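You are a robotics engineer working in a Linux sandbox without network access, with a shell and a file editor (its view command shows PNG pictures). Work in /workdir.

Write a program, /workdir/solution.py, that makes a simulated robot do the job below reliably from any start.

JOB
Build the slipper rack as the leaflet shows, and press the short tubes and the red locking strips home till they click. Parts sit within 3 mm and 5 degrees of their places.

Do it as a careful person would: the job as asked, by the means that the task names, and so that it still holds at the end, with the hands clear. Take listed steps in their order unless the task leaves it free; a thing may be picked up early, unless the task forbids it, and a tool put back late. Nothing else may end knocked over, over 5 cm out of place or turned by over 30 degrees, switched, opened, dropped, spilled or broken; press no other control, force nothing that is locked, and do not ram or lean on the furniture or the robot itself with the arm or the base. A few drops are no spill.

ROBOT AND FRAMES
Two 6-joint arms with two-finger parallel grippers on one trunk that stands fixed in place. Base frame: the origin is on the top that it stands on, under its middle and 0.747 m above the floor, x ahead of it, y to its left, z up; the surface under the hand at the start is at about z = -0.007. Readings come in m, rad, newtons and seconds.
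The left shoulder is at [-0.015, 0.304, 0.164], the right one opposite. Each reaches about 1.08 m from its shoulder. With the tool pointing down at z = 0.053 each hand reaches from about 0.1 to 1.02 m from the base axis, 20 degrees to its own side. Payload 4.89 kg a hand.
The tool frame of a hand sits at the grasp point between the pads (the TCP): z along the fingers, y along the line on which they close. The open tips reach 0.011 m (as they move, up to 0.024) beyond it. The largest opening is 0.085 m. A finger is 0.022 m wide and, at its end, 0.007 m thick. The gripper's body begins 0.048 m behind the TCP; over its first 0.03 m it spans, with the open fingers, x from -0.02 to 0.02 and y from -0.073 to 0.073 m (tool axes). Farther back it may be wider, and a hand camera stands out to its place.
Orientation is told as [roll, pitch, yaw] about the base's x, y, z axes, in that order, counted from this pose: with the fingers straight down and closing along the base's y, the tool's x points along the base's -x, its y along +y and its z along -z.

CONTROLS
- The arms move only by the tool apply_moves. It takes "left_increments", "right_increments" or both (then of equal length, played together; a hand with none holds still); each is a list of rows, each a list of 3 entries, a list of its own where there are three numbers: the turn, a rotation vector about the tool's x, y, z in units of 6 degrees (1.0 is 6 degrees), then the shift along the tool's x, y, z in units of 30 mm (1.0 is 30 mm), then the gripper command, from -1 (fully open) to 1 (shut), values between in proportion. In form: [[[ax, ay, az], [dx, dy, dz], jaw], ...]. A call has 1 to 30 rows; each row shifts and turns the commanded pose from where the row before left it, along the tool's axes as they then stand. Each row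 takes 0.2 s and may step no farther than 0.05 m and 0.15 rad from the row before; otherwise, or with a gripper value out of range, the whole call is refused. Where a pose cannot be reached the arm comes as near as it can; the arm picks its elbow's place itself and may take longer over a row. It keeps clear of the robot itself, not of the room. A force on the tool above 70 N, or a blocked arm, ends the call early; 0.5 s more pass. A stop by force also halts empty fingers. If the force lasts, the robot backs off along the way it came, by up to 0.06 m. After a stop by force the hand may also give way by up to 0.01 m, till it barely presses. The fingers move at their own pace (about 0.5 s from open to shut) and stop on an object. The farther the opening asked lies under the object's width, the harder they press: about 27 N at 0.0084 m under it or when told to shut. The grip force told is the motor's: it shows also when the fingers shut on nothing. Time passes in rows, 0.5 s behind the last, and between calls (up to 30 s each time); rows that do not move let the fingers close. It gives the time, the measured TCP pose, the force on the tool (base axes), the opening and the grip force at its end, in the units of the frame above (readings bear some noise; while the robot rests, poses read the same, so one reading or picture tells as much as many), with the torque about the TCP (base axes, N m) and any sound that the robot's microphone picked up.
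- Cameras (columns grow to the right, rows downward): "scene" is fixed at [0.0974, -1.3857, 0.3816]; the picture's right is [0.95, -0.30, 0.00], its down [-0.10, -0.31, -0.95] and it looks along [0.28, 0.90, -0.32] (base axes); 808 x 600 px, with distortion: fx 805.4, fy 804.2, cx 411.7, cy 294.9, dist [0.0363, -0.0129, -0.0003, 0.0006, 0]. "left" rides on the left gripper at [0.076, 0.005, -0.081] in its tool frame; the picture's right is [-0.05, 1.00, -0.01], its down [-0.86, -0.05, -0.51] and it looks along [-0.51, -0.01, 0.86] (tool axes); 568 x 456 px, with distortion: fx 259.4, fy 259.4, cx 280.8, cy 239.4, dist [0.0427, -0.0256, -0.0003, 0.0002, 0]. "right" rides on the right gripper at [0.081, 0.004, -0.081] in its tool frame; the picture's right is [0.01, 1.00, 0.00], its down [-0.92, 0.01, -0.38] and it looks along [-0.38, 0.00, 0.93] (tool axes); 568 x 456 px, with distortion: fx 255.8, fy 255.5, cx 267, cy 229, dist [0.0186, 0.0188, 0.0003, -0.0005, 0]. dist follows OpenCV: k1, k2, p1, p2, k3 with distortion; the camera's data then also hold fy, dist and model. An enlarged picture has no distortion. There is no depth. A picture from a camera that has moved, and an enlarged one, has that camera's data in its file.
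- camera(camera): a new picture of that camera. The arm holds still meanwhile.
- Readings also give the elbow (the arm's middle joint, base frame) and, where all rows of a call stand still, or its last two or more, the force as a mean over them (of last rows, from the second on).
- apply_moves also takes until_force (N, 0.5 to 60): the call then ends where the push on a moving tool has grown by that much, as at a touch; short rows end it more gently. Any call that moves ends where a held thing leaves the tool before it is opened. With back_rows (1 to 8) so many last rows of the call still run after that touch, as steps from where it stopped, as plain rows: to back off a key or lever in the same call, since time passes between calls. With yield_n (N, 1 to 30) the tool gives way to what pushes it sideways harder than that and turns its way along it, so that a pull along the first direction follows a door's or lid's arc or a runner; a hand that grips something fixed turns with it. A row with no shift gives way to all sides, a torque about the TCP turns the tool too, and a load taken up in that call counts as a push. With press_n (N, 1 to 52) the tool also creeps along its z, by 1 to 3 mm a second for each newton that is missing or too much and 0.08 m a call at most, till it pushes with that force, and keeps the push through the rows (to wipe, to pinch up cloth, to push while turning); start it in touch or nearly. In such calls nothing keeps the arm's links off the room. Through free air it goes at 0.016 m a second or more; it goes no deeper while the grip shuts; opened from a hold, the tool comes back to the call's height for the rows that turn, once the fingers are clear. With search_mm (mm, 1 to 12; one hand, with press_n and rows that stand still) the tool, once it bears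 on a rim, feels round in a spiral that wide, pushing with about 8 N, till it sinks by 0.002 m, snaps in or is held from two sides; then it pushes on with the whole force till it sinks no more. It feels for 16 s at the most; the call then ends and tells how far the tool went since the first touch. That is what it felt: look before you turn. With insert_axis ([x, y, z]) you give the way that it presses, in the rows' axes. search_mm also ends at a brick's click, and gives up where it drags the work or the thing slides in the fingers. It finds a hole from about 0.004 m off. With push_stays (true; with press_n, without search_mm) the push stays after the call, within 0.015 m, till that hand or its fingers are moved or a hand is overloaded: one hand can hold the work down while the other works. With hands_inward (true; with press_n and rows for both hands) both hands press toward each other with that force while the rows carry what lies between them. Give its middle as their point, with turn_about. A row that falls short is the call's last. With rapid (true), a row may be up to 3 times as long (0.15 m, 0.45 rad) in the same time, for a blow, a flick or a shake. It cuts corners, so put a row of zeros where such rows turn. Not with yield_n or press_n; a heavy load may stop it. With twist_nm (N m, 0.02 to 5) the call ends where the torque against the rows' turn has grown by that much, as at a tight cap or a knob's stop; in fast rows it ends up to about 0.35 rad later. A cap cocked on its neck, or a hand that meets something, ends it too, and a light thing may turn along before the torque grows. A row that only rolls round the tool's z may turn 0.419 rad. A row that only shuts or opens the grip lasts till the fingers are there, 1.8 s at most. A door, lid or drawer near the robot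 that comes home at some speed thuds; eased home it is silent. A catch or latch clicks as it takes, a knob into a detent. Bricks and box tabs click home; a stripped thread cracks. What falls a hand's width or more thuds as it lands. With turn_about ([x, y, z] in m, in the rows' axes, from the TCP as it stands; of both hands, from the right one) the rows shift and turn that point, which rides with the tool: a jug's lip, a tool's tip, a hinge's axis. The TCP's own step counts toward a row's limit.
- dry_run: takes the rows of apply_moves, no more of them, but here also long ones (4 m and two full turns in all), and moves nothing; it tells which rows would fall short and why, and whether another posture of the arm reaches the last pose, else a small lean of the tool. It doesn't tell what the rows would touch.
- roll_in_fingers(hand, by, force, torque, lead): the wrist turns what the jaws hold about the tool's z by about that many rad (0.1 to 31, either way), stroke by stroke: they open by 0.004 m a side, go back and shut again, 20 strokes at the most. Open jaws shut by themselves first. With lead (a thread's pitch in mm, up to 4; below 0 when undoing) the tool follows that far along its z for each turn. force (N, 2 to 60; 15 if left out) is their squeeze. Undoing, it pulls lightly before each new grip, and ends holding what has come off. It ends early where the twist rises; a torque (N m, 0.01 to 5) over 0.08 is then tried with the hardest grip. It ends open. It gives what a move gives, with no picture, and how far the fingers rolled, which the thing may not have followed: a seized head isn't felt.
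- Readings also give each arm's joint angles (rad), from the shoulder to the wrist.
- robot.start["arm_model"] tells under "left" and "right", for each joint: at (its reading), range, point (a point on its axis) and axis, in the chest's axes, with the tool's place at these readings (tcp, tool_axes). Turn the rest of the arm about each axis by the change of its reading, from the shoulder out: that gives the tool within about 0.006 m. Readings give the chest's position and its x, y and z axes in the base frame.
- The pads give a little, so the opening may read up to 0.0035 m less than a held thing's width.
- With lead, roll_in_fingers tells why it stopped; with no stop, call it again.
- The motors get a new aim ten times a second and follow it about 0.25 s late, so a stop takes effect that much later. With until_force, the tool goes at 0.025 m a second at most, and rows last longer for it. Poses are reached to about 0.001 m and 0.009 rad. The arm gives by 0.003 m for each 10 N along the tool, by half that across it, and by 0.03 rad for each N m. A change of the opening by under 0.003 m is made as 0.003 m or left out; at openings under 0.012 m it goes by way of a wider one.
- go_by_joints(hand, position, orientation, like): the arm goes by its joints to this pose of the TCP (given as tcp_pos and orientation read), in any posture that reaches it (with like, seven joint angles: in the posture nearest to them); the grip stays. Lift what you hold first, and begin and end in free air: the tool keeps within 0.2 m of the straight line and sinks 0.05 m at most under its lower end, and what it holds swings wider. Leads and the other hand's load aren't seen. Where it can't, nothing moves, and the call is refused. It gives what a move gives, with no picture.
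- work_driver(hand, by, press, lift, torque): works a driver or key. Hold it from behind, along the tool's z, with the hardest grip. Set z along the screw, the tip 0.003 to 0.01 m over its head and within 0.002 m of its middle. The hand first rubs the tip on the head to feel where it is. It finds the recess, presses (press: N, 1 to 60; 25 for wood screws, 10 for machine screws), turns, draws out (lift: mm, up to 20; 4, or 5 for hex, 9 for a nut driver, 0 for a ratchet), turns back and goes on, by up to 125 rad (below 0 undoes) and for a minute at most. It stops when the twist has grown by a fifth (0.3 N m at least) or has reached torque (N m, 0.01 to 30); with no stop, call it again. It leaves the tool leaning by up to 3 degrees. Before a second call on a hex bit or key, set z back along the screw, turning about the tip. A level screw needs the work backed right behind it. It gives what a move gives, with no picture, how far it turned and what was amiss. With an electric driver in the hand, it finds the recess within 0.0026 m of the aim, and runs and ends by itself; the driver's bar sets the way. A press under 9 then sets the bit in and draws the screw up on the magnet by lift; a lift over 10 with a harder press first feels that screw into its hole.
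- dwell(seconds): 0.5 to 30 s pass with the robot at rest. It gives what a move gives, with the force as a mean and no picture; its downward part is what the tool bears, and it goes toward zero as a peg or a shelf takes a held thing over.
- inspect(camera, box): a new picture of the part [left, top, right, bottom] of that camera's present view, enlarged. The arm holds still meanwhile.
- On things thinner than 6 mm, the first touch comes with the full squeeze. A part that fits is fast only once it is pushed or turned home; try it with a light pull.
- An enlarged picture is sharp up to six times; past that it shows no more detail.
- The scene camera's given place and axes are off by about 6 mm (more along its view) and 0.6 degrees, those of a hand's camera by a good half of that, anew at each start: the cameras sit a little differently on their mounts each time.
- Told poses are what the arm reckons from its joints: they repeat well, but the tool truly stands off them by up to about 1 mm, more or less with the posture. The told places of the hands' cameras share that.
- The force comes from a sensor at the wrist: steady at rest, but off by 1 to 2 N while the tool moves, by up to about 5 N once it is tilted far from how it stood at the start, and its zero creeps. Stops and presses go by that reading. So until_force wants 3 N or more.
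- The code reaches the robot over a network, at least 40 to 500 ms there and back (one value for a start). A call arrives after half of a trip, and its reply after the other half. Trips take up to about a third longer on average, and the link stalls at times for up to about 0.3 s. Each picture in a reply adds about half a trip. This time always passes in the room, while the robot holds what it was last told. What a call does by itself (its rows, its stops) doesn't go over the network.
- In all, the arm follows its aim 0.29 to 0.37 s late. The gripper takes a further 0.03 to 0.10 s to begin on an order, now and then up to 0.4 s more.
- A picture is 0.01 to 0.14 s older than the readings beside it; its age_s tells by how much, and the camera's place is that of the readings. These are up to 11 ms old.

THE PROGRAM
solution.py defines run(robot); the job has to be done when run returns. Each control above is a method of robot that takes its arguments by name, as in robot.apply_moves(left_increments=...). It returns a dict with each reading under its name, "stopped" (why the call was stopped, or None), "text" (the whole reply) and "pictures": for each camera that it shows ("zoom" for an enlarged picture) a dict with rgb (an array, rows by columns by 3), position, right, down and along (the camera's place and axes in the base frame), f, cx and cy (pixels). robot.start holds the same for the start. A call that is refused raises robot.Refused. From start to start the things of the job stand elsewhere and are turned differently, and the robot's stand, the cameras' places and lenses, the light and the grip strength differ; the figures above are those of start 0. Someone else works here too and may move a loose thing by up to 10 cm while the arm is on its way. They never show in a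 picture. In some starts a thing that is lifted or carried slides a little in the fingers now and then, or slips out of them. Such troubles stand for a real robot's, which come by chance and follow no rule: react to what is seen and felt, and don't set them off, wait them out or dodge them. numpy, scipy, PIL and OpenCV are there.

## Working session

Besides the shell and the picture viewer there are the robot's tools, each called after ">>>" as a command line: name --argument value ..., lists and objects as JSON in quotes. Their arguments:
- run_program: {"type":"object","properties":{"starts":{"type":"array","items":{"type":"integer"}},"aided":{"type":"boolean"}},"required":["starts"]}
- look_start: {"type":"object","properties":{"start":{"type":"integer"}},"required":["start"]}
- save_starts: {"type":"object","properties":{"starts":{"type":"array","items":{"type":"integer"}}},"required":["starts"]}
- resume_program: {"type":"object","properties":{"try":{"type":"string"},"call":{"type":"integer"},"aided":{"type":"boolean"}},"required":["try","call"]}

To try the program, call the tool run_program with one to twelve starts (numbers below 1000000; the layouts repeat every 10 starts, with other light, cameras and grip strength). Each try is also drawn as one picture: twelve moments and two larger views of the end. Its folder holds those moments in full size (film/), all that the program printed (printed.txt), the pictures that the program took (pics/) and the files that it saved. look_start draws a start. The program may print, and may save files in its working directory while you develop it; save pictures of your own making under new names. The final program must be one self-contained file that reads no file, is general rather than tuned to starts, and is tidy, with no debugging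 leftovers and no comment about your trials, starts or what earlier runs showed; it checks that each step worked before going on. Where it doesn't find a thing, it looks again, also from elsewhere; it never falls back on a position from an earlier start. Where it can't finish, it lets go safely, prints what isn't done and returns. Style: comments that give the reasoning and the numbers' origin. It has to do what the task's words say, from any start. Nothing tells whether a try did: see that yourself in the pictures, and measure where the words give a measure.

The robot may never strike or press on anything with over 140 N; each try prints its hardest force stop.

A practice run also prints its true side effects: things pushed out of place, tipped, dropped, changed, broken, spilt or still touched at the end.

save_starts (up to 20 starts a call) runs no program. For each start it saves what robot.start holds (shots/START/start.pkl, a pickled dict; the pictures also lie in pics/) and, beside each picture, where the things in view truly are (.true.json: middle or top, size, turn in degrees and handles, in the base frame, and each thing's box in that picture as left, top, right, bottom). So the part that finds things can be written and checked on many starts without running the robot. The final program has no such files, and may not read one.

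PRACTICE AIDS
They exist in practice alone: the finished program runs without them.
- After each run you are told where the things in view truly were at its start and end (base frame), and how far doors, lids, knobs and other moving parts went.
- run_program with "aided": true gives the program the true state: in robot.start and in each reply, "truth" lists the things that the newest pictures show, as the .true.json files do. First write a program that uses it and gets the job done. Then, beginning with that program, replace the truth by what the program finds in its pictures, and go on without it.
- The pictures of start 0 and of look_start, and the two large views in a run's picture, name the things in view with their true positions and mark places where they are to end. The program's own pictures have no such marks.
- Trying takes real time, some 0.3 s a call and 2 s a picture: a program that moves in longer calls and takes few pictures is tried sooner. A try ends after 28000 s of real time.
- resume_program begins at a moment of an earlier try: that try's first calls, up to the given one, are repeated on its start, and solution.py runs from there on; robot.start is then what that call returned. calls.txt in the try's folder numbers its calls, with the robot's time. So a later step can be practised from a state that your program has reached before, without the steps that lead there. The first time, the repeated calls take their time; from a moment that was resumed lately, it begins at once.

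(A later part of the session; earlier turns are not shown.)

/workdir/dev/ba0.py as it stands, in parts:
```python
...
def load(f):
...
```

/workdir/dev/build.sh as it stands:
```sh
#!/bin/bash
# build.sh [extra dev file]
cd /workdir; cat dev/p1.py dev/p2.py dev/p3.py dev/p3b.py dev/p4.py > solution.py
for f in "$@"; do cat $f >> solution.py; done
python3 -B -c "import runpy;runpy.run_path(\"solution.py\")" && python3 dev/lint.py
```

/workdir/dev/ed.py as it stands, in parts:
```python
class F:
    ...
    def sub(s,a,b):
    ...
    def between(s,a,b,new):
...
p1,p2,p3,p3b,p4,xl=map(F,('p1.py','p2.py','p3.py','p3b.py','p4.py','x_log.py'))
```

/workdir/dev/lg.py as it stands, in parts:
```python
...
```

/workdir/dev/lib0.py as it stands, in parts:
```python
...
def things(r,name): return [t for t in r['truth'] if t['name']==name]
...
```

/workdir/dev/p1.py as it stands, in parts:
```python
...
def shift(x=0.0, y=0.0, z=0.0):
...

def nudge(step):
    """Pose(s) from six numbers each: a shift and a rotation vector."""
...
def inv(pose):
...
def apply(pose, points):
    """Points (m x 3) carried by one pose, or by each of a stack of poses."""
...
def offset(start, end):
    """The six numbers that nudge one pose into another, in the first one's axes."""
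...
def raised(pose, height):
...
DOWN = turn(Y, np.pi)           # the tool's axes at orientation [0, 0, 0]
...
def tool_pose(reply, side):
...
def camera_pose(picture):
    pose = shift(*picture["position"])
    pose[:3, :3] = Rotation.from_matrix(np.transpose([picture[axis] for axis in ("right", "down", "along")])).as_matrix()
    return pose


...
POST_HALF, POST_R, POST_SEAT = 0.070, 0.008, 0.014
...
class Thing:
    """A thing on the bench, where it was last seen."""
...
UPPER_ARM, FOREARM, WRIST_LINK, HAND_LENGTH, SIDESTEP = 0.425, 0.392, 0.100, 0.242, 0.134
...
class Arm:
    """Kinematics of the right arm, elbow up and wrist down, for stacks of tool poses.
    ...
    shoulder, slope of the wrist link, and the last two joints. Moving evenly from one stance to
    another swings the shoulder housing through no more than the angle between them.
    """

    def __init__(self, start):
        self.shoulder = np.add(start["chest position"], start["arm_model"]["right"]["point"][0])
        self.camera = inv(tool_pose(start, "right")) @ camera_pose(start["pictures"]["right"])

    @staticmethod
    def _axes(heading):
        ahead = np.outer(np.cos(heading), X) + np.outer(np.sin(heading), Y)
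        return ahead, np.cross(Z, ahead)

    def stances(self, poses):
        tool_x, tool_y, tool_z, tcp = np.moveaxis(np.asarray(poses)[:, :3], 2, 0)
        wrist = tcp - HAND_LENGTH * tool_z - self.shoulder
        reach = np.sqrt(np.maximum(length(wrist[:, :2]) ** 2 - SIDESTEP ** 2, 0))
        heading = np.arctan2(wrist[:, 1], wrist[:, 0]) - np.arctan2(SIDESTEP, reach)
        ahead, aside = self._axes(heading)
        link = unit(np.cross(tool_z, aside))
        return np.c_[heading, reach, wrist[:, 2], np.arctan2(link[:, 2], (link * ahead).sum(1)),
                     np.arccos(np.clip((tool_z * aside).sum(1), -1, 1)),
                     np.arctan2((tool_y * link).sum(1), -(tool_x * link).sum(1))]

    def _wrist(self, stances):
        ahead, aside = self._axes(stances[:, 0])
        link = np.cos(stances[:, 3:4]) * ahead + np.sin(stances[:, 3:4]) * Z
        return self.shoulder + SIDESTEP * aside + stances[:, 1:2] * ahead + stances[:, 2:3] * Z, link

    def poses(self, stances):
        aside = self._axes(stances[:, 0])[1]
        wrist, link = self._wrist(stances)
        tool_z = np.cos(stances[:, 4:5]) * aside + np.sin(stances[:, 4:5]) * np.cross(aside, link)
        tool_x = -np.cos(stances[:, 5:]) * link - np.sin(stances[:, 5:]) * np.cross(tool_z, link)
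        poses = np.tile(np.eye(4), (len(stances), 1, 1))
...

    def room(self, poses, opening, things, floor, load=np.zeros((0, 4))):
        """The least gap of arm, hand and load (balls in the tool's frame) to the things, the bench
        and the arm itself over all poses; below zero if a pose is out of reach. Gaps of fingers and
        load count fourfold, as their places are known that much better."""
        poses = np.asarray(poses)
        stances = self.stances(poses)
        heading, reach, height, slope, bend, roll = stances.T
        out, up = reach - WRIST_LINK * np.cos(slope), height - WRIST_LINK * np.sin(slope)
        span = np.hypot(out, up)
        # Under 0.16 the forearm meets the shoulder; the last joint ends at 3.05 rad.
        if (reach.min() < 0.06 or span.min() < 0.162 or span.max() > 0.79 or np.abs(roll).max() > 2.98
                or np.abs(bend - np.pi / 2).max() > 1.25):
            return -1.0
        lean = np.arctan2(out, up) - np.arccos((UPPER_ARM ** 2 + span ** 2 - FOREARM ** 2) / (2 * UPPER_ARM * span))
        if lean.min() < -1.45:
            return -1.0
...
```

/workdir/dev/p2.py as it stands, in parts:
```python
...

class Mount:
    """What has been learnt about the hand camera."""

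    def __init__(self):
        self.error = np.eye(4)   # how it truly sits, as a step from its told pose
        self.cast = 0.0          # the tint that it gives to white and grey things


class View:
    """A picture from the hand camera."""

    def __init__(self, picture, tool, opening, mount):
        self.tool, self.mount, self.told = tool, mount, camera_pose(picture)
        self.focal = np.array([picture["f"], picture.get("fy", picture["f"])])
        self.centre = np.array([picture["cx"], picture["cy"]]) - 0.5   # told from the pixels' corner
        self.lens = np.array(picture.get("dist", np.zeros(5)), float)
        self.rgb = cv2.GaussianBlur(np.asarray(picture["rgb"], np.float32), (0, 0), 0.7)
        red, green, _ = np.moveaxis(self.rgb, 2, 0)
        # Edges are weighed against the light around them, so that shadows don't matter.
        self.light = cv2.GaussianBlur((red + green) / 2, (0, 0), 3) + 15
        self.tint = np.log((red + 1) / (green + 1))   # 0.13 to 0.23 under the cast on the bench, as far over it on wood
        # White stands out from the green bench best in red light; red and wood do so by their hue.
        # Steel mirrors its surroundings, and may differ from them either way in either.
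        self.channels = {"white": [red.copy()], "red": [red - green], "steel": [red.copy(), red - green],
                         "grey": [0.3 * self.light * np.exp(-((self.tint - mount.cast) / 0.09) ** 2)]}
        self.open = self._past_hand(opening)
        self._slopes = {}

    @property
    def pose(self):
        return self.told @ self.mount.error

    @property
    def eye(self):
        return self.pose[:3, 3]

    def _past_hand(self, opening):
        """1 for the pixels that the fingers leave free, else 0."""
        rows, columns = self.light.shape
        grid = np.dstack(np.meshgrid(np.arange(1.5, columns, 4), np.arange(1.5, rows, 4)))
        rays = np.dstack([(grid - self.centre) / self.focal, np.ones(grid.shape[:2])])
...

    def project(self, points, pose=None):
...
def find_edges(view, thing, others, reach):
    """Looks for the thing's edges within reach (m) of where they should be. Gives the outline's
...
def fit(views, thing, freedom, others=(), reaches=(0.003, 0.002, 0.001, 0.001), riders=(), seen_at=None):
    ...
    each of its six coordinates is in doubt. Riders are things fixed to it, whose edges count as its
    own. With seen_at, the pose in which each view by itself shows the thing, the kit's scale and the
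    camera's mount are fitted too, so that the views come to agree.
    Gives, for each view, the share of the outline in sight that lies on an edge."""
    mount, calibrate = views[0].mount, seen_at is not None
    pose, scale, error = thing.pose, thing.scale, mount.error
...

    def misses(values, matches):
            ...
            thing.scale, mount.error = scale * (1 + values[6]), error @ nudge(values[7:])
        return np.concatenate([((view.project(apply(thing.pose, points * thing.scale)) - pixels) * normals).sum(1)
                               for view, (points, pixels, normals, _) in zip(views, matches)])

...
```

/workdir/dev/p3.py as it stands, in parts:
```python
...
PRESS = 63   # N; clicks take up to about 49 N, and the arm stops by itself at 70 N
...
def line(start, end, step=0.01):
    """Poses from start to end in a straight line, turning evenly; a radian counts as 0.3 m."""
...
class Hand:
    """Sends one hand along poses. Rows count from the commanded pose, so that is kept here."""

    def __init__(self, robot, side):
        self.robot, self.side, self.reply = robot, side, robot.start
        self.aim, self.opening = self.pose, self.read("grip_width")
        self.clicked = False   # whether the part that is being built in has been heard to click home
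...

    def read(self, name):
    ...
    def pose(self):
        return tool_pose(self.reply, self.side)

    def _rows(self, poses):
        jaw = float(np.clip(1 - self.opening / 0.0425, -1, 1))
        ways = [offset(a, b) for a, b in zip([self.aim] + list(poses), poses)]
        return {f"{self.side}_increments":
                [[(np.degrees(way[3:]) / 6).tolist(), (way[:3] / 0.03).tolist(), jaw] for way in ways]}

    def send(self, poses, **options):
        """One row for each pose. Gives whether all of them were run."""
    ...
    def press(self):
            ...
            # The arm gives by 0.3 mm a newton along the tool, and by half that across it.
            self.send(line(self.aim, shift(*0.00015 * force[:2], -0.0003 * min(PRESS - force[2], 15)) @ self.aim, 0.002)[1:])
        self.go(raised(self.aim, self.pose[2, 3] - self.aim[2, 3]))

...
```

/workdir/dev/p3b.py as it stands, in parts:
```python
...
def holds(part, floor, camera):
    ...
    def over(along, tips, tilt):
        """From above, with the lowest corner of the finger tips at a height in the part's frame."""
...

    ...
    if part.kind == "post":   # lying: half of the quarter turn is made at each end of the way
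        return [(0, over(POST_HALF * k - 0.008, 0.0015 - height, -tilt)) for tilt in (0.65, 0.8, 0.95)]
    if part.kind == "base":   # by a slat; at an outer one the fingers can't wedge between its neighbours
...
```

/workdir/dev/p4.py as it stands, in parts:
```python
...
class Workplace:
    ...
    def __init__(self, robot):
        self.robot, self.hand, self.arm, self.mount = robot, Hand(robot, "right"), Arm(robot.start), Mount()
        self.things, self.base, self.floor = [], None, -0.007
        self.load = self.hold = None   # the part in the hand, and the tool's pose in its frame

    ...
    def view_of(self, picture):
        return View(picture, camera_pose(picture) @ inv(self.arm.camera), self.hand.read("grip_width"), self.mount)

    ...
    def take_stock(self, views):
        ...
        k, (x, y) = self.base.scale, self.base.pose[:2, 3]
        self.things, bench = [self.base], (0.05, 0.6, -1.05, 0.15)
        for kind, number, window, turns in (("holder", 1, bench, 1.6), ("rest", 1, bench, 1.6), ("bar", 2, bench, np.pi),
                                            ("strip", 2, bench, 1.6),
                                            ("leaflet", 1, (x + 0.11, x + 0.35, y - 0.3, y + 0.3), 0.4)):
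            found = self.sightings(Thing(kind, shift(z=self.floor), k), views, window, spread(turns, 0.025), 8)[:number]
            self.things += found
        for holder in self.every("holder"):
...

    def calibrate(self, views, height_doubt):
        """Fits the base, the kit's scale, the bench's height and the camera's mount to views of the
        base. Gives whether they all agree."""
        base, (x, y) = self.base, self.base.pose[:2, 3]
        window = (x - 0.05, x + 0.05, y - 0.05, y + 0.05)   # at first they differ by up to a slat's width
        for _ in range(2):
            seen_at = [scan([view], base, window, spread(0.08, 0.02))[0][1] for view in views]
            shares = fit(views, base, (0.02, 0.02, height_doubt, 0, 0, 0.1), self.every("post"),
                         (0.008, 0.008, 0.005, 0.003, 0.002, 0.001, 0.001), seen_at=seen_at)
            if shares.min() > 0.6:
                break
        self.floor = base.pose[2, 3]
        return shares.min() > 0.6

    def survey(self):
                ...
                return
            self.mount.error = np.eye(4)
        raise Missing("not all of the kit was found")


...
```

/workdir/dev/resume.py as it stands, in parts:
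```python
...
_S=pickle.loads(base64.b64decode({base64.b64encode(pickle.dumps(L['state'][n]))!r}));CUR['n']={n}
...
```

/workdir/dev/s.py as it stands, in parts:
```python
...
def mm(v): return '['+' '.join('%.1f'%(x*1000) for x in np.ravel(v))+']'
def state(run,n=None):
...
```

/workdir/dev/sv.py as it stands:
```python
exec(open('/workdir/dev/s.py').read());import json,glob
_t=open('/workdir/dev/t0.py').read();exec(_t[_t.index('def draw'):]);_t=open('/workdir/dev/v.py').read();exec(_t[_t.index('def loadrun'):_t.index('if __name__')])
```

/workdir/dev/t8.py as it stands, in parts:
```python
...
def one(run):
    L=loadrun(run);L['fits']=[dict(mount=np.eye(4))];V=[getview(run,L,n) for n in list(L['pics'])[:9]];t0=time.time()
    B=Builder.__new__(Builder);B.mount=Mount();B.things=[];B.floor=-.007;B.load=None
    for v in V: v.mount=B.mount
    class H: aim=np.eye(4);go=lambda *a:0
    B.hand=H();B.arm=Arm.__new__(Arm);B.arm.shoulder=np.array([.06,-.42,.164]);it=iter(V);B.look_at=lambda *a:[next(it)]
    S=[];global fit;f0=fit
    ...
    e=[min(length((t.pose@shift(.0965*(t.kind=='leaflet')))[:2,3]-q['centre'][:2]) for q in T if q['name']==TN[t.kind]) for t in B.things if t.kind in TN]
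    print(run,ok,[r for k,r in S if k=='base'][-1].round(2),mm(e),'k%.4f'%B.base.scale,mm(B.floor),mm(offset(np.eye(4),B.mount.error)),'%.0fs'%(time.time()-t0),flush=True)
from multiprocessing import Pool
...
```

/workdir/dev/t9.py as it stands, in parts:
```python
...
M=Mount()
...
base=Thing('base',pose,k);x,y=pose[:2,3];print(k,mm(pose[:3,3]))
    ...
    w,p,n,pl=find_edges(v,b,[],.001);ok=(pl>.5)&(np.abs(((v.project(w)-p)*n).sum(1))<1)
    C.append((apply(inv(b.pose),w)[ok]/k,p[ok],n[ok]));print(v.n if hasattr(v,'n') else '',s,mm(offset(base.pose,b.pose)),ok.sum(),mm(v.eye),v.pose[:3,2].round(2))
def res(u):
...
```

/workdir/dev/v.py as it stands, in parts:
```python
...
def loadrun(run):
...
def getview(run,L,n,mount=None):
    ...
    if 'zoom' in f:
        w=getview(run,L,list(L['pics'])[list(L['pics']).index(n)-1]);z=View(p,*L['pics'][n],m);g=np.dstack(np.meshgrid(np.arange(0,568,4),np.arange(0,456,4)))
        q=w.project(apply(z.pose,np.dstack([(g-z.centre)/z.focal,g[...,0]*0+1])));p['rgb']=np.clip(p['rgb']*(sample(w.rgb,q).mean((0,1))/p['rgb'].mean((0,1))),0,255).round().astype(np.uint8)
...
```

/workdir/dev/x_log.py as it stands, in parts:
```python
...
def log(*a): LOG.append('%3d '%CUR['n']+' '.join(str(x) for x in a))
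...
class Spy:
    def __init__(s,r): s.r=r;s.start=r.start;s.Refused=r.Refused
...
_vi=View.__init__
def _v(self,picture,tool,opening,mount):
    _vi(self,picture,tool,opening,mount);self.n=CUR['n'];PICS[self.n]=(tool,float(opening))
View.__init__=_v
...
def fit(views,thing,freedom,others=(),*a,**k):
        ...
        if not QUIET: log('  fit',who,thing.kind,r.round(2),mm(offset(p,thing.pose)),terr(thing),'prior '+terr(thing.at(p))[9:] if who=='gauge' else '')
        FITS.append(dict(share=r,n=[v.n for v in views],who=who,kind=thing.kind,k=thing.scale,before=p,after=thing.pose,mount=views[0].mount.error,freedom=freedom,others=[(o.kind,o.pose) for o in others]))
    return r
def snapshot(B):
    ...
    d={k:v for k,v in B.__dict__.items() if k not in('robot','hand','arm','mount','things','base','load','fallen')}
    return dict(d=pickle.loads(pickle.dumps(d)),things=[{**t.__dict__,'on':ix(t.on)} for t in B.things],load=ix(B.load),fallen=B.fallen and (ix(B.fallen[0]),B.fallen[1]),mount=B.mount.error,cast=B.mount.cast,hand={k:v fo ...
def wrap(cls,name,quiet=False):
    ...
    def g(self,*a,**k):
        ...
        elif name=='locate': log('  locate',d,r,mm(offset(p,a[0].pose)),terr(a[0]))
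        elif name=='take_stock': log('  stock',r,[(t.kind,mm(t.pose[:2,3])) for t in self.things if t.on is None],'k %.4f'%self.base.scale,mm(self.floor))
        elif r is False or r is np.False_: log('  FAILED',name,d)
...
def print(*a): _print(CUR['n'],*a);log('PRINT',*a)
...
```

```bash
cd /workdir; cat dev/s.py | head -20; ls shots | tr '\n' ' '; ls runs/021_start44; cat > dev/t10.py <<'EOF'
exec(open('/workdir/dev/sv.py').read())
from scipy.optimize import least_squares
L0=loadrun('019_start34');S=list(L0['state'].values())[0]
TH=[Thing(t['kind'],t['pose'],t['scale']) for t in S['things'] if t['kind'] in('base','bar','strip','holder','rest','leaflet')]
run=sys.argv[1];dz=float(sys.argv[2])-S['d']['floor']
for t in TH: t.pose=raised(t.pose,dz)
L=loadrun(run);L['fits']=[dict(mount=np.eye(4))]
for n in list(L['pics'])[1:int(sys.argv[3])]:
    v=getview(run,L,n);u=np.zeros(6)
    for reach in (.008,.008,.006,.004,.003,.002,.002):
        w,p,nn,pl=map(np.concatenate,zip(*[find_edges(v,t,TH,reach) for t in TH]));ok=pl>.5
        if ok.sum()<100: break
        def res(u):
            v.mount.error=nudge(u);return ((v.project(w[ok])-p[ok])*nn[ok]).sum(1)
        u=least_squares(lambda u:np.r_[res(u),u/.02],u,x_scale=.01,loss='cauchy',f_scale=reach*300).x;r=res(u)
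    else: print(n,ok.sum(),'%.2f'%np.median(abs(r)),mm(u),' world shift',mm(v.told[:3,:3]@u[:3]),'world rot',mm(v.told[:3,:3]@u[3:]))
EOF
export OMP_NUM_THREADS=1; python3 dev/t10.py 021_start44 -0.0075 19; python3 dev/t10.py 019_start34 -0.0089 9
```

```text
# offline: load a saved state as a Builder
import pickle,sys,time
for _f in ('p1','p2','p3','p3b','p4'): exec(open(f'/workdir/dev/{_f}.py').read())
np.set_printoptions(precision=3,suppress=True,linewidth=200)
def mm(v): return '['+' '.join('%.1f'%(x*1000) for x in np.ravel(v))+']'
def state(run,n=None):
    L=pickle.load(open(f'/workdir/runs/{run}/log.pkl','rb'));S=n if isinstance(n,dict) else L['state'][n or min(L['state'])]
    B=Builder.__new__(Builder);B.__dict__.update(S['d']);B.arm=Arm.__new__(Arm);B.arm.shoulder=S['shoulder'];B.arm.camera=S['camera']
    B.hand=Hand.__new__(Hand);B.hand.__dict__.update(S['hand']);B.hand.reply=S.get('reply')
    B.things=[object.__new__(Clutter if t['kind']=='clutter' else Thing) for t in S['things']]
    for t,d in zip(B.things,S['things']): t.__dict__.update(d);t.on=None if d['on'] is None else B.things[d['on']]
    B.base=B.things[0];B.load=None;B.L=L;return B
def topview(B,extra=(),sc=500):
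    im=np.full((int(1.3*sc),int(.85*sc),3),255,np.uint8);P=lambda p:(int((p[0]+.1)*sc),int((.2-p[1])*sc))
    for t,c in [(t,(0,0,0)) for t in B.things]+[(t,(0,0,255)) for t in extra]:
        if t.kind=='clutter':
            for i,j in zip(*np.nonzero(t.map==0)): cv2.circle(im,P(t.pose[:2,3]+(i*.01,j*.01)),2,(0,160,255),-1)
        for pose,half,r in t.boxes():
            if half.max()>1: half=half*[1,.3,1]
            q=apply(pose,np.array(list(itertools.product((1,-1),repeat=3)))*(half+r));cv2.polylines(im,[cv2.convexHull(np.int32([P(p) for p in q]))],True,c)
0 1 10 11 12 13 14 15 16 17 18 19 2 3 4 5 6 7 8 9 calls.txt
film
film.png
log.pkl
log.txt
pics
printed.txt
solution.py
8 656 0.13 [-0.1 -1.0 -3.1 -8.0 8.9 9.1]  world shift [-1.6 -0.1 2.8] world rot [10.6 -8.0 -7.1]
11 797 0.13 [-0.5 -1.0 -3.6 -6.5 10.8 9.8]  world shift [-1.7 -0.5 3.2] world rot [12.7 -6.5 -7.3]
14 575 0.17 [0.0 0.4 -4.4 1.0 12.1 11.0]  world shift [-0.6 -0.0 4.4] world rot [14.2 1.1 -8.1]
17 292 0.17 [-0.1 0.1 -5.6 5.4 8.9 10.8]  world shift [-1.2 -0.2 5.5] world rot [11.1 5.5 -8.5]
20 468 0.14 [-0.6 0.3 -2.7 -9.5 -3.1 4.8]  world shift [0.7 -1.2 2.4] world rot [9.4 -0.1 -5.9]
23 445 0.18 [0.2 -0.7 -3.0 -9.8 9.0 8.3]  world shift [-0.2 -0.6 3.0] world rot [9.8 8.6 -8.7]
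27 737 0.17 [-0.5 -0.1 -4.8 6.4 -2.8 3.7]  world shift [-0.6 3.1 3.7] world rot [6.5 -0.1 -4.6]
30 596 0.14 [0.1 -0.6 -4.9 4.3 8.7 11.0]  world shift [0.1 0.5 4.9] world rot [4.4 -8.4 -11.2]
33 281 0.10 [-1.2 -1.9 -5.2 -0.7 9.7 9.7]  world shift [-1.2 3.0 4.6] world rot [-0.7 -11.6 -7.4]
36 661 0.12 [-0.1 -0.4 -3.2 -5.9 9.8 9.4]  world shift [-1.1 -0.1 3.0] world rot [11.5 -5.9 -7.1]
39 777 0.14 [-0.9 -0.0 -3.2 -3.4 12.1 10.9]  world shift [-0.7 -0.9 3.1] world rot [14.2 -3.3 -8.0]
42 522 0.19 [0.5 0.0 -4.0 1.6 10.6 11.5]  world shift [-0.8 0.4 3.9] world rot [12.9 1.6 -8.8]
45 264 0.16 [1.5 1.1 -4.5 7.1 4.4 10.2]  world shift [0.1 1.5 4.7] world rot [6.6 7.1 -8.9]
48 472 0.18 [-1.1 0.6 -2.7 -8.6 -1.9 5.0]  world shift [1.1 -1.0 2.6] world rot [8.5 1.1 -5.5]
51 447 0.19 [0.4 -0.9 -3.3 -10.0 8.5 8.3]  world shift [-0.3 -0.8 3.3] world rot [10.0 8.1 -8.7]
55 737 0.18 [-0.7 -0.2 -5.1 6.8 -2.3 3.7]  world shift [-0.7 3.3 3.8] world rot [6.9 -0.5 -4.2]
58 601 0.15 [0.2 -0.5 -4.9 4.3 8.8 10.8]  world shift [0.1 0.4 4.9] world rot [4.3 -8.6 -10.9]
61 387 0.13 [-0.5 -3.0 -5.3 -2.4 8.4 8.5]  world shift [-0.5 4.1 4.5] world rot [-2.4 -10.0 -6.5]
8 680 0.12 [-1.2 -2.4 -1.3 3.4 -2.8 -0.7]  world shift [-2.6 -1.4 0.7] world rot [-3.0 3.2 0.2]
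11 809 0.14 [-1.4 -0.6 -1.2 7.4 -2.1 -0.8]  world shift [-0.8 -1.5 1.0] world rot [-2.5 7.3 0.5]
14 717 0.17 [-1.0 -0.7 -0.9 7.0 -3.0 -0.8]  world shift [-0.8 -1.0 0.7] world rot [-3.4 6.9 0.4]
17 328 0.13 [-1.4 0.3 -2.1 9.2 -1.5 -0.9]  world shift [-0.1 -1.5 2.1] world rot [-2.0 9.1 0.8]
20 464 0.16 [-1.8 -0.4 -1.0 7.7 -1.1 0.3]  world shift [1.8 -0.8 0.6] world rot [-7.7 -1.1 -0.8]
23 500 0.16 [-1.8 -0.7 -1.6 6.9 -1.7 -0.4]  world shift [1.9 -0.6 1.6] world rot [-6.8 -1.9 0.7]
27 748 0.18 [-1.4 -1.1 -1.8 5.9 -1.9 -0.8]  world shift [-1.5 1.9 0.7] world rot [5.8 2.2 -0.5]
30 525 0.16 [-1.2 -1.0 -1.3 6.1 -3.1 -0.6]  world shift [-1.3 0.9 1.3] world rot [5.9 3.3 0.9]
```

```bash
cd /workdir; python3 - <<'EOF'
t=open('dev/t9.py').read()
t=t[:t.index('def res(u)')].replace(";print(v.n if hasattr(v,'n') else '',s,mm(offset(base.pose,b.pose)),ok.sum(),mm(v.eye),v.pose[:3,2].round(2))","")
t+='''
A=Arm.__new__(Arm);A.shoulder=list(loadrun('019_start34')['state'].values())[0]['shoulder']
def twists(tool):
    st=A.stances([tool]);heading, reach, height, slope, bend, roll = st.T
    out, up = reach - WRIST_LINK * np.cos(slope), height - WRIST_LINK * np.sin(slope);span=np.hypot(out,up)
    lean = np.arctan2(out, up) - np.arccos((UPPER_ARM ** 2 + span ** 2 - FOREARM ** 2) / (2 * UPPER_ARM * span))
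    ahead, aside = A._axes(heading);wrist, link = A._wrist(st)
    upper = UPPER_ARM * (np.sin(lean)[:, None] * ahead + np.cos(lean)[:, None] * Z);knee = wrist - WRIST_LINK * link
    return np.array([np.r_[np.cross(p,a),a] for p,a in ((A.shoulder,aside[0]),(A.shoulder+upper[0],aside[0]),(knee[0],aside[0]),(wrist[0],link[0]))])
T0=[v.told for v in V];J=[twists(v.tool) for v in V]
def res(u):
    M.error=nudge(u[5:11]);P=pose@nudge([*u[:3],0,0,u[3]])
    for v,t,j in zip(V,T0,J): v.told=nudge(u[11:]@j)@t
    return [((v.project(apply(P,c[0]*k*(1+u[4])))-c[1])*c[2]).sum(1) for v,c in zip(V,C)]
for pr in (1e-6,.002,.02):
    r=least_squares(lambda u:np.concatenate(res(u)+[u[5:11]/.01,u[11:]/pr]),np.zeros(15),x_scale=.01)
    print(run,mm(r.x[:5]),mm(r.x[5:11]),mm(r.x[11:]),'%.3f'%np.sqrt(np.mean(np.concatenate(res(r.x))**2)), 'k %.4f'%(k*(1+r.x[4])))
print('   sd',mm(.5*np.sqrt(np.diag(np.linalg.inv(r.jac.T@r.jac)))))
'''
open('dev/t9.py','w').write(t)
EOF
export OMP_NUM_THREADS=1; for r in 021_start44 021_start41 019_start34 019_start30 019_start31 019_start33 019_start35 019_start38 019_start39 019_start42; do python3 dev/t9.py $r | tail -4; done
```

```text
021_start44 [-1.2 2.5 -1.0 -14.0 -1.7] [1.4 0.7 -4.1 0.2 -2.2 17.8] [0.0 0.0 0.0 0.0] 1.284 k 0.9683
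021_start44 [0.1 6.6 -3.1 1.9 -1.9] [-0.6 -0.8 -2.3 -1.4 3.2 3.2] [-1.0 0.2 2.2 9.2] 0.246 k 0.9682
021_start44 [0.3 6.6 -3.1 2.2 -0.7] [-0.6 -1.0 -2.2 -1.5 3.3 2.8] [-0.8 -1.9 3.5 9.6] 0.245 k 0.9693
   sd [0.2 0.1 0.4 0.3 0.8 0.2 0.3 0.2 0.5 0.3 0.3 1.0 1.1 0.7 0.2]
021_start41 [-3.3 1.7 -1.6 -9.3 -1.8] [-0.5 -2.6 2.6 2.3 5.8 7.3] [0.0 0.0 0.0 -0.0] 0.223 k 0.9982
021_start41 [-3.7 1.6 -1.3 -9.3 -3.3] [-0.5 -2.4 2.5 2.3 5.7 7.3] [0.4 1.0 -0.2 -0.2] 0.219 k 0.9967
021_start41 [-3.9 1.5 -1.3 -9.2 -3.9] [-0.5 -2.3 2.5 2.3 5.8 7.3] [0.1 2.3 -1.0 -0.3] 0.219 k 0.9961
   sd [0.2 0.1 0.3 0.3 0.7 0.1 0.2 0.1 0.4 0.2 0.2 0.7 1.1 0.7 0.1]
019_start34 [-3.4 -1.7 -1.9 -1.4 -2.9] [-1.5 -0.5 -1.5 7.3 -1.9 -0.8] [-0.0 -0.0 -0.0 -0.0] 0.247 k 0.9672
019_start34 [-3.3 -1.9 -1.8 -2.0 -2.2] [-1.5 -0.6 -1.4 7.4 -2.0 -0.3] [-0.8 -0.9 0.6 -0.2] 0.241 k 0.9678
019_start34 [-3.2 -1.9 -1.6 -1.9 -1.9] [-1.5 -0.6 -1.4 7.4 -2.0 -0.4] [-0.9 -2.0 1.5 -0.1] 0.240 k 0.9682
   sd [0.2 0.1 0.4 0.3 0.9 0.2 0.3 0.2 0.6 0.4 0.3 1.1 1.2 0.8 0.2]
019_start30 [-5.6 2.0 0.5 11.3 -10.4] [-1.2 -3.5 -1.7 3.3 2.9 -0.8] [-0.0 -0.0 -0.0 -0.0] 0.245 k 1.0786
019_start30 [-5.3 1.5 0.2 9.7 -8.9] [-1.2 -3.6 -1.6 3.4 3.1 0.8] [-0.5 -1.0 -0.0 -0.7] 0.221 k 1.0804
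019_start30 [-5.1 1.4 0.2 9.7 -8.2] [-1.2 -3.7 -1.6 3.3 2.9 0.7] [-0.1 -2.4 0.8 -0.6] 0.220 k 1.0811
   sd [0.3 0.1 0.4 0.3 1.0 0.1 0.3 0.2 0.5 0.3 0.3 1.0 1.4 0.8 0.2]
019_start31 [3.3 -3.4 -0.8 -8.7 -2.4] [-1.5 2.5 2.7 0.8 -6.7 1.5] [0.0 0.0 0.0 0.0] 0.258 k 0.9976
019_start31 [3.1 -3.0 -0.5 -7.2 -2.8] [-1.4 2.5 2.6 0.8 -6.7 -0.1] [-0.5 0.2 0.3 0.9] 0.234 k 0.9972
019_start31 [3.1 -3.0 -0.4 -7.2 -3.0] [-1.5 2.6 2.6 0.8 -6.6 -0.1] [-0.9 0.4 0.3 0.9] 0.234 k 0.9970
   sd [0.2 0.1 0.3 0.3 0.9 0.1 0.3 0.1 0.5 0.2 0.2 0.9 1.3 0.8 0.1]
019_start33 [2.5 0.2 -4.0 7.0 -5.2] [1.7 3.5 -1.2 -0.2 -2.2 3.0] [0.0 0.0 0.0 0.0] 0.260 k 0.9650
019_start33 [2.1 0.6 -3.2 8.0 -6.9] [1.5 3.6 -1.4 -0.4 -2.0 2.2] [0.2 0.3 0.8 0.3] 0.247 k 0.9633
019_start33 [2.1 0.6 -3.1 8.0 -6.8] [1.6 3.6 -1.4 -0.4 -2.0 2.1] [0.4 -0.0 1.1 0.3] 0.247 k 0.9634
   sd [0.2 0.1 0.4 0.3 0.9 0.1 0.3 0.2 0.6 0.3 0.3 0.9 1.1 0.8 0.2]
019_start35 [1.3 0.8 -0.9 -4.1 -1.9] [-1.5 1.3 -3.9 -2.2 2.5 -2.0] [0.0 0.0 0.0 0.0] 0.223 k 0.9383
019_start35 [1.2 1.0 -0.5 -3.3 -2.3] [-1.6 1.2 -3.9 -2.4 2.7 -2.7] [-0.4 -0.5 0.9 0.4] 0.214 k 0.9378
019_start35 [1.2 1.0 -0.3 -3.3 -2.2] [-1.6 1.1 -3.9 -2.4 2.7 -2.8] [-0.4 -1.3 1.6 0.5] 0.214 k 0.9380
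   sd [0.2 0.1 0.4 0.3 0.8 0.1 0.3 0.2 0.6 0.3 0.3 1.0 1.1 0.7 0.2]
019_start38 [2.3 -0.7 2.2 -2.6 -20.3] [-1.7 -0.9 6.6 -2.5 -2.4 5.3] [0.0 0.0 0.0 -0.0] 0.232 k 1.0385
019_start38 [2.1 -0.7 3.0 -2.6 -21.1] [-1.7 -0.8 6.4 -2.6 -2.3 5.4] [-0.3 -0.3 0.8 -0.2] 0.230 k 1.0376
019_start38 [2.1 -0.7 3.2 -2.6 -21.1] [-1.7 -0.8 6.4 -2.6 -2.2 5.4] [-0.4 -1.0 1.5 -0.1] 0.230 k 1.0377
   sd [0.1 0.1 0.4 0.3 0.7 0.1 0.2 0.2 0.5 0.3 0.2 0.8 1.0 0.8 0.2]
019_start39 [-3.5 -2.6 -2.0 -1.0 -1.8] [-3.4 -1.7 4.5 5.0 -1.7 -3.9] [0.0 0.0 0.0 0.0] 0.279 k 0.9383
019_start39 [-3.5 -2.3 -1.9 0.1 -1.8] [-3.3 -1.7 4.5 5.0 -1.9 -5.1] [0.3 -0.4 0.4 0.7] 0.268 k 0.9383
019_start39 [-3.3 -2.2 -1.9 0.1 -1.2] [-3.2 -1.9 4.6 4.9 -2.0 -5.1] [0.8 -1.7 1.2 0.7] 0.267 k 0.9389
   sd [0.2 0.1 0.3 0.3 0.8 0.1 0.3 0.1 0.5 0.3 0.2 0.8 1.3 0.8 0.1]
019_start42 [2.8 -1.5 0.9 -16.0 1.0] [-0.1 1.7 -2.9 -2.3 -5.3 2.8] [-0.0 -0.0 -0.0 -0.0] 0.258 k 1.0010
019_start42 [3.0 -1.8 0.7 -16.9 2.2] [0.0 1.7 -2.8 -2.0 -5.6 3.4] [-0.6 -1.4 0.6 -0.2] 0.244 k 1.0022
019_start42 [3.1 -1.7 1.1 -16.8 2.8] [0.1 1.6 -2.8 -2.0 -5.7 3.2] [-0.3 -3.3 2.0 -0.1] 0.243 k 1.0028
   sd [0.2 0.1 0.4 0.3 0.8 0.1 0.2 0.2 0.5 0.3 0.3 1.0 1.2 0.8 0.2]
```

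```bash
cd /workdir; cat dev/ed.py dev/resume.py dev/t7.py; grep -n "mount\|Mount" dev/t0.py dev/t6.py dev/lint.py dev/lg.py | head; grep -n "project(.*,.*pose" dev/p*.py | head
```

```text
class F:
    def __init__(s,n): s.n='/workdir/dev/'+n;s.t=open(s.n).read()
    def sub(s,a,b):
        assert a in s.t,a
        s.t=s.t.replace(a,b);return s.save()
    def between(s,a,b,new):
        i=s.t.index(a);j=s.t.index(b,i) if b else len(s.t);s.t=s.t[:i]+new+s.t[j:];return s.save()
    def save(s): open(s.n,'w').write(s.t);return s
p1,p2,p3,p3b,p4,xl=map(F,('p1.py','p2.py','p3.py','p3b.py','p4.py','x_log.py'))
# resume.py run call  -> builds solution.py that goes on from the saved state
import pickle,sys,os,base64
L=pickle.load(open(f'/workdir/runs/{sys.argv[1]}/log.pkl','rb'))
if len(sys.argv)<3: print(list(L['state']));sys.exit()
n=int(sys.argv[2])
open('/workdir/tmp/x_res.py','w').write(f'''
import base64
_S=pickle.loads(base64.b64decode({base64.b64encode(pickle.dumps(L['state'][n]))!r}));CUR['n']={n}
def _init(self,robot):
    self.__dict__.update(_S['d']);self.robot=robot;self.hand=Hand.__new__(Hand);self.hand.__dict__.update(_S['hand']);self.hand.robot=robot
    self.hand.reply=_S.get('reply') or robot.start
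    self.arm=Arm.__new__(Arm);self.arm.shoulder=_S['shoulder'];self.arm.camera=_S['d']['camera'] if 'camera' in _S['d'] else _S['camera']
    self.mount=Mount();self.mount.error=_S['mount'];self.mount.cast=_S.get('cast',.03);self.things=[object.__new__(Clutter if t['kind']=='clutter' else Thing) for t in _S['things']]
    for t,d in zip(self.things,_S['things']): t.__dict__.update(d);t.on=None if d['on'] is None else self.things[d['on']]
    self.fallen=None if _S.get('fallen') is None else (self.things[_S['fallen'][0]],_S['fallen'][1]);self.base=self.things[0];self.load=None if _S['load'] is None else self.things[_S['load']]
    if 'right_tcp_pos' not in self.hand.reply: self.hand.send([self.hand.aim])
_init0=Builder.__init__
Builder.__init__=_init;Builder.survey=lambda self:None
def park_left(robot): pass
''')
os.system('/workdir/dev/build.sh dev/x_log.py tmp/x_res.py '+' '.join(sys.argv[3:]))
# t7.py run n.. : wide stage of find_part offline
exec(open('/workdir/dev/sv.py').read())
TN={'bar':'side bar','strip':'locking strip','tube':'long tube','post':'short tube'}
def one(run,f):
    L=loadrun(run);B=state(run,f['state']);V=[getview(run,L,n) for n in f['n']];part=B.things[f['part']];M=[];t0=time.time()
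    def lk(t,v,o): r=Builder.likeness(B,t,v,o);M.append((r,t));return r
    B.likeness=lk;B.views_round=lambda *a:[];B.find_part(part,V,f['window'],f['guesses'])
    T=[t for t in f['truth'] if t['name']==TN[part.kind]]
    def e(t): 
        d=min([t.pose[:3,3]-q['centre'] for q in T],key=length,default=np.ones(3));return '*'+mm(d)+'%.0f'%np.degrees(np.arccos(abs(t.pose[2,0]))) if length(d)<.025 else mm(t.pose[:3,3].round(2))
    print(run[-2:],f['n'][0],part.kind,' | '.join('%.2f %s'%(r,e(t)) for r,t in sorted(M,key=lambda m:-m[0])[:3]).replace('.0 ',' '),'%.0fs'%(time.time()-t0),flush=True)
from multiprocessing import Pool
Pool(2).starmap(one,[(r,f) for r in sys.argv[2:] for f in loadrun(r)['finds'] if f['state']['things'][f['part']]['kind'] in sys.argv[1]],1)
dev/t0.py:5:    d=pickle.load(open(f'/workdir/runs/009_start{n}/survey.pkl','rb'));m=Mount();vs=[]
dev/p2.py:179:    def project(self, points, pose=None):
```

```bash
cd /workdir; mkdir -p tmp/bak5; cp dev/*.py tmp/bak5/; python3 - <<'EOF'
exec(open('dev/ed.py').read())
p1.sub('''    pose[:3, :3] = Rotation.from_matrix(np.transpose([picture[axis] for axis in ("right", "down", "along")])).as_matrix()
''','''    pose[:3, :3] = Rotation.from_matrix(np.c_[picture["right"], picture["down"], picture["along"]]).as_matrix()
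''')
p1.sub('''camera_pose(start["pictures"]["right"])

''','''camera_pose(start["pictures"]["right"])
        # Learnt from pictures: how far the readings of joints 2 to 5 are off, the step from the
        # camera's told pose to its true one, and the tint that it gives to white and grey things.
        self.zeros, self.mount, self.cast = np.zeros(4), np.eye(4), 0.0

''')
p1.sub('''    def room(self, poses, opening''','''    @staticmethod
    def _fold(stances):
        """The distance that upper arm and forearm span, and the upper arm's lean from the vertical."""
        reach, height, slope = stances.T[1:4]
        out, up = reach - WRIST_LINK * np.cos(slope), height - WRIST_LINK * np.sin(slope)
        span = np.hypot(out, up)
        cosine = (UPPER_ARM ** 2 + span ** 2 - FOREARM ** 2) / (2 * UPPER_ARM * span)
        return span, np.arctan2(out, up) - np.arccos(np.clip(cosine, -1, 1))

    def correct(self, poses, sign):
        """The true poses for told ones (sign 1), or the told poses for true ones (sign -1)."""
        stances, zeros = self.stances(poses), sign * self.zeros
        heading, reach, height, slope, bend, roll = stances.T
        # The links as complex numbers in the arm's plane.
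        upper, link = UPPER_ARM * 1j / np.exp(1j * self._fold(stances)[1]), WRIST_LINK * np.exp(1j * slope)
        wrist = np.c_[upper, reach + 1j * height - upper - link, link] @ np.exp(1j * zeros[:3].cumsum())
        return self.poses(np.c_[heading, wrist.real, wrist.imag, slope + zeros[:3].sum(), bend + zeros[3], roll])

    def room(self, poses, opening''')
p1.between('''        heading, reach, height, slope, bend, roll = stances.T
        out, up = reach - WRIST''','''        ahead, aside = self._axes(heading)
        wrist, link = self._wrist(stances)
        root''','''        (heading, reach, _, _, bend, roll), (span, lean) = stances.T, self._fold(stances)
        # Under 0.16 the forearm meets the shoulder; the last joint ends at 3.05 rad.
        if (reach.min() < 0.06 or span.min() < 0.162 or span.max() > 0.79 or np.abs(roll).max() > 2.98
                or np.abs(bend - np.pi / 2).max() > 1.25 or lean.min() < -1.45):
            return -1.0
''')
p2.between('class Mount:','class View:','')
p2.sub('''    def __init__(self, picture, tool, opening, mount):
        self.tool, self.mount, self.told = tool, mount, camera_pose(picture)
''','''    def __init__(self, picture, opening, arm):
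        self.arm, self.told = arm, camera_pose(picture) @ inv(arm.camera)
        self.place()
''')
p2.sub('mount.cast','arm.cast')
p2.between('''    @property
    def pose(self):''','    def _past_hand','''    def place(self):
        """Works out where tool and camera truly were, by what is known of the arm's errors."""
        self.tool = self.arm.correct([self.told], 1)[0]
        self.pose = self.tool @ self.arm.camera @ self.arm.mount
        self.eye = self.pose[:3, 3]

''')
p2.sub('''    def project(self, points, pose=None):
        pose = self.pose if pose is None else pose
        local = (points - pose[:3, 3]) @ pose[:3, :3]
''','''    def project(self, points):
        local = (points - self.eye) @ self.pose[:3, :3]
''')
p2.sub('''the kit's scale and the
    camera's mount are fitted too''','''the kit's scale and the
    errors of arm and camera are fitted too''')
p2.between('    mount, calibrate = views[0].mount','        return np.concatenate([((view','''    arm, calibrate = views[0].arm, seen_at is not None
    pose, scale, mount, zeros = thing.pose, thing.scale, arm.mount, arm.zeros
    doubt = np.r_[freedom, [0.05, 0.005, 0.005, 0.01] + [0.01] * 3 + [0.001] * 4 if calibrate else []] + 1e-7

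    def misses(values, matches):
        thing.pose = pose @ nudge(values[:6])
        if calibrate:
            thing.scale, arm.mount, arm.zeros = scale * (1 + values[6]), mount @ nudge(values[7:13]), zeros + values[13:]
            for view in views:
                view.place()
''')
p3.sub('''    def __init__(self, robot, side):
        self.robot, self.side, self.reply = robot, side, robot.start
''','''    def __init__(self, robot, side, correct=lambda poses, sign: poses):
        self.robot, self.side, self.correct, self.reply = robot, side, correct, robot.start
''')
p3.sub('return tool_pose(self.reply, self.side)','return self.correct([tool_pose(self.reply, self.side)], 1)[0]')
p3.sub('''        ways = [offset(a, b) for a, b in zip([self.aim] + list(poses), poses)]
''','''        told = self.correct([self.aim, *poses], -1)
        ways = [offset(a, b) for a, b in zip(told, told[1:])]
''')
p3.sub('''            self.send(line(self.aim, shift(*0.00015 * force[:2], -0.0003 * min(PRESS - force[2], 15)) @ self.aim, 0.002)[1:])
''','''            step = shift(*0.00015 * force[:2], -0.0003 * min(PRESS - force[2], 15))
            self.send(line(self.aim, step @ self.aim, 0.002)[1:])
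''')
p3b.sub('over(POST_HALF * k - 0.008, 0.0015 - height, -tilt))','over(POST_HALF * k - 0.008, max(0.0015 - height, -0.01), -tilt))')
p4.sub('''        self.robot, self.hand, self.arm, self.mount = robot, Hand(robot, "right"), Arm(robot.start), Mount()
''','''        self.robot, self.arm = robot, Arm(robot.start)
        self.hand = Hand(robot, "right", self.arm.correct)
''')
p4.sub('''View(picture, camera_pose(picture) @ inv(self.arm.camera), self.hand.read("grip_width"), self.mount)''','''View(picture, self.hand.read("grip_width"), self.arm)''')
p4.sub('''        self.things, bench = [self.base], (0.05, 0.6, -1.05, 0.15)
        for kind, number, window, turns in (("holder", 1, bench, 1.6), ("rest", 1, bench, 1.6), ("bar", 2, bench, np.pi),
                                            ("strip", 2, bench, 1.6),
''','''        self.things, bench = [self.base], (0.05, 0.6, -1.05, 0.15)
        for view in views:
            view.place()
        for kind, number, window, turns in (("holder", 1, bench, 1.6), ("rest", 1, bench, 1.6),
                                            ("bar", 2, bench, np.pi), ("strip", 2, bench, 1.6),
''')
p4.sub('''the bench's height and the camera's mount to views of the
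        base. Gives''','''the bench's height and the errors of arm and camera to views
        of the base. Gives''')
p4.sub('''        base, (x, y) = self.base, self.base.pose[:2, 3]
        window = (x - 0.05''','''        base, (x, y), told_aim = self.base, self.base.pose[:2, 3], self.arm.correct([self.hand.aim], -1)
        window = (x - 0.05''')
p4.sub('''    def calibrate(self, views, height_doubt):''','''    def calibrate(self, views, height_doubt):''')
p4.sub('''# at first they differ by up to a slat's width
''','''# at first they differ by up to a slat's width
        self.arm.zeros, self.arm.mount = np.zeros(4), np.eye(4)
        for view in views:
            view.place()
''')
p4.sub('''        self.floor = base.pose[2, 3]
        return shares''','''        self.floor, self.hand.aim = base.pose[2, 3], self.arm.correct(told_aim, 1)[0]
        return shares''')
p4.sub('self.mount.cast','self.arm.cast')
p4.sub('''            self.mount.error = np.eye(4)
''','')
xl.sub('''def _v(self,picture,tool,opening,mount):
    _vi(self,picture,tool,opening,mount);self.n=CUR['n'];PICS[self.n]=(tool,float(opening))''','''def _v(self,picture,opening,arm):
    _vi(self,picture,opening,arm);self.n=CUR['n'];PICS[self.n]=(self.told,float(opening))''')
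xl.sub('mount=views[0].mount.error','mount=views[0].arm.mount,zeros=views[0].arm.zeros,shoulder=views[0].arm.shoulder')
xl.sub("mount=B.mount.error,cast=B.mount.cast","mount=B.arm.mount,zeros=B.arm.zeros,cast=B.arm.cast").sub("if k not in('robot','reply')","if k not in('robot','reply','correct')")
xl.sub("mm(self.floor))","mm(self.floor),'zeros',mm(self.arm.zeros),'mount',mm(offset(np.eye(4),self.arm.mount)))")
v=F('v.py')
v.sub("m=Mount()\n    m.error=L['fits'][-1]['mount'] if mount is None else mount","m=Arm.__new__(Arm);q=L['fits'][-1];m.camera=inv(L['pics'][n][0])@camera_pose(p);m.zeros=q.get('zeros',np.zeros(4));m.shoulder=q.get('shoulder',SHOULDER);m.cast=(list(L['state'].values())+[{}])[0].get('cast',.035)\n    m.mount=q['mount'] if mount is None else mount")
v.sub("View(p,*L['pics'][n],m)","View(p,L['pics'][n][1],m)")
s=F('s.py');s.sub("B.arm.camera=S['camera']","B.arm.camera=S['camera'];B.arm.mount=S['mount'];B.arm.zeros=S.get('zeros',np.zeros(4));B.arm.cast=S.get('cast',.03)")
s.sub("def mm(","SHOULDER=list(pickle.load(open('/workdir/runs/019_start34/log.pkl','rb'))['state'].values())[0]['shoulder']\ndef mm(")
r=F('resume.py');r.sub("self.mount=Mount();self.mount.error=_S['mount'];self.mount.cast=_S.get('cast',.03)","self.arm.mount=_S['mount'];self.arm.zeros=_S.get('zeros',np.zeros(4));self.hand.correct=self.arm.correct;self.arm.cast=_S.get('cast',.03)")
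t=F('t8.py');t.sub("B.mount=Mount();","B.arm=V[0].arm;").sub("v.mount=B.mount","v.arm=B.arm").sub("B.arm=Arm.__new__(Arm);B.arm.shoulder=np.array([.06,-.42,.164]);","").sub("aim=np.eye(4)","aim=V[0].tool").sub("mm(offset(np.eye(4),B.mount.error))","mm(offset(np.eye(4),B.arm.mount)),mm(B.arm.zeros)")
EOF
dev/build.sh dev/x_log.py; export OMP_NUM_THREADS=1; python3 dev/t8.py 021_start44 021_start41 019_start3{0,1,3,4,5,8,9} 019_start42
python3 - <<'EOF'
exec(open('/workdir/dev/s.py').read())
B=state('019_start34');print(B.arm.shoulder);B.arm.zeros=np.array([.003,-.01,.008,.009])
P=np.array([shift(.3,-.5,.2)@DOWN@nudge([0,0,0,*np.random.randn(3)*[.3,.3,1.5]]) for _ in range(50)])
print(abs(B.arm.correct(B.arm.correct(P,1),-1)-P).max(),abs(B.arm.correct(P,0)-P).max())
EOF
```

```text
NO ATTR {'CELL', 'TOP', 'append'}
lines 1497 long [150, 507, 666, 1120, 1346]
021_start44 True [1.   1.   1.   1.   1.   1.   0.92] [0.6 0.7 1.8 0.6 0.6 0.9 1.3 17.2] k0.9672 [-10.0] [-0.5 -0.9 -2.3 -1.7 3.0 3.4] [0.7 -0.9 -1.8 -8.9] 27s
021_start41 True [1. 1. 1. 1. 1. 1. 1.] [0.5 0.8 0.9 0.5 0.1 0.5 1.0 1.3] k0.9968 [-8.2] [-0.6 -2.4 2.6 2.4 5.9 7.3] [-0.1 -0.6 -0.2 0.2] 29s
019_start30 True [1. 1. 1. 1. 1. 1. 1.] [0.6 0.3 0.8 0.1 0.5 0.5 0.6 16.1] k1.0800 [-6.8] [-1.3 -3.5 -1.7 3.6 3.2 0.9] [0.3 0.7 0.2 0.8] 29s
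019_start31 True [1. 1. 1. 1. 1. 1. 1.] [0.8 0.9 2.1 1.3 1.2 0.9 0.8 2.4] k0.9975 [-7.5] [-1.5 2.5 2.6 0.8 -6.7 -0.0] [0.6 0.1 -0.5 -1.0] 28s
019_start33 True [0.97 1.   1.   1.   1.   1.   1.  ] [0.4 0.7 1.5 0.8 0.2 0.6 0.5 1.6] k0.9633 [-10.3] [1.5 3.4 -1.3 -0.8 -1.9 2.2] [0.0 -0.3 -0.8 -0.3] 24s
019_start34 True [1.   1.   1.   1.   1.   1.   0.92] [0.3 1.3 0.7 1.1 1.0 0.7 1.6 15.7] k0.9678 [-8.9] [-1.4 -0.5 -1.4 7.5 -2.2 -0.3] [0.6 0.7 -0.3 0.2] 24s
019_start35 True [0.99 1.   1.   1.   1.   1.   0.9 ] [0.2 0.4 0.0 0.2 0.6 0.5 0.3 0.4] k0.9376 [-7.5] [-1.6 1.4 -4.0 -1.9 2.7 -2.7] [0.3 0.1 -0.7 -0.4] 24s
019_start38 True [0.9  1.   1.   0.9  1.   1.   0.84] [0.9 1.0 0.9 0.9 1.3 1.6 2.4 16.3] k1.0379 [-4.2] [-1.6 -0.7 6.4 -2.4 -2.5 5.4] [0.2 0.2 -0.7 0.1] 25s
019_start39 True [1. 1. 1. 1. 1. 1. 1.] [0.5 1.0 0.7 0.6 0.8 1.2 1.5 15.9] k0.9378 [-8.6] [-3.3 -1.7 4.4 5.0 -2.0 -5.0] [0.1 0.1 -0.5 -0.6] 24s
019_start42 True [0.93 0.99 1.   0.92 1.   1.   0.87] [0.3 0.3 0.6 0.3 0.2 0.4 0.4 16.1] k1.0023 [-6.4] [-0.0 1.7 -2.9 -1.9 -5.5 3.4] [0.6 0.9 -0.2 0.2] 26s
[ 0.06  -0.42   0.164]
4.440892098500626e-16 6.661338147750939e-16
```

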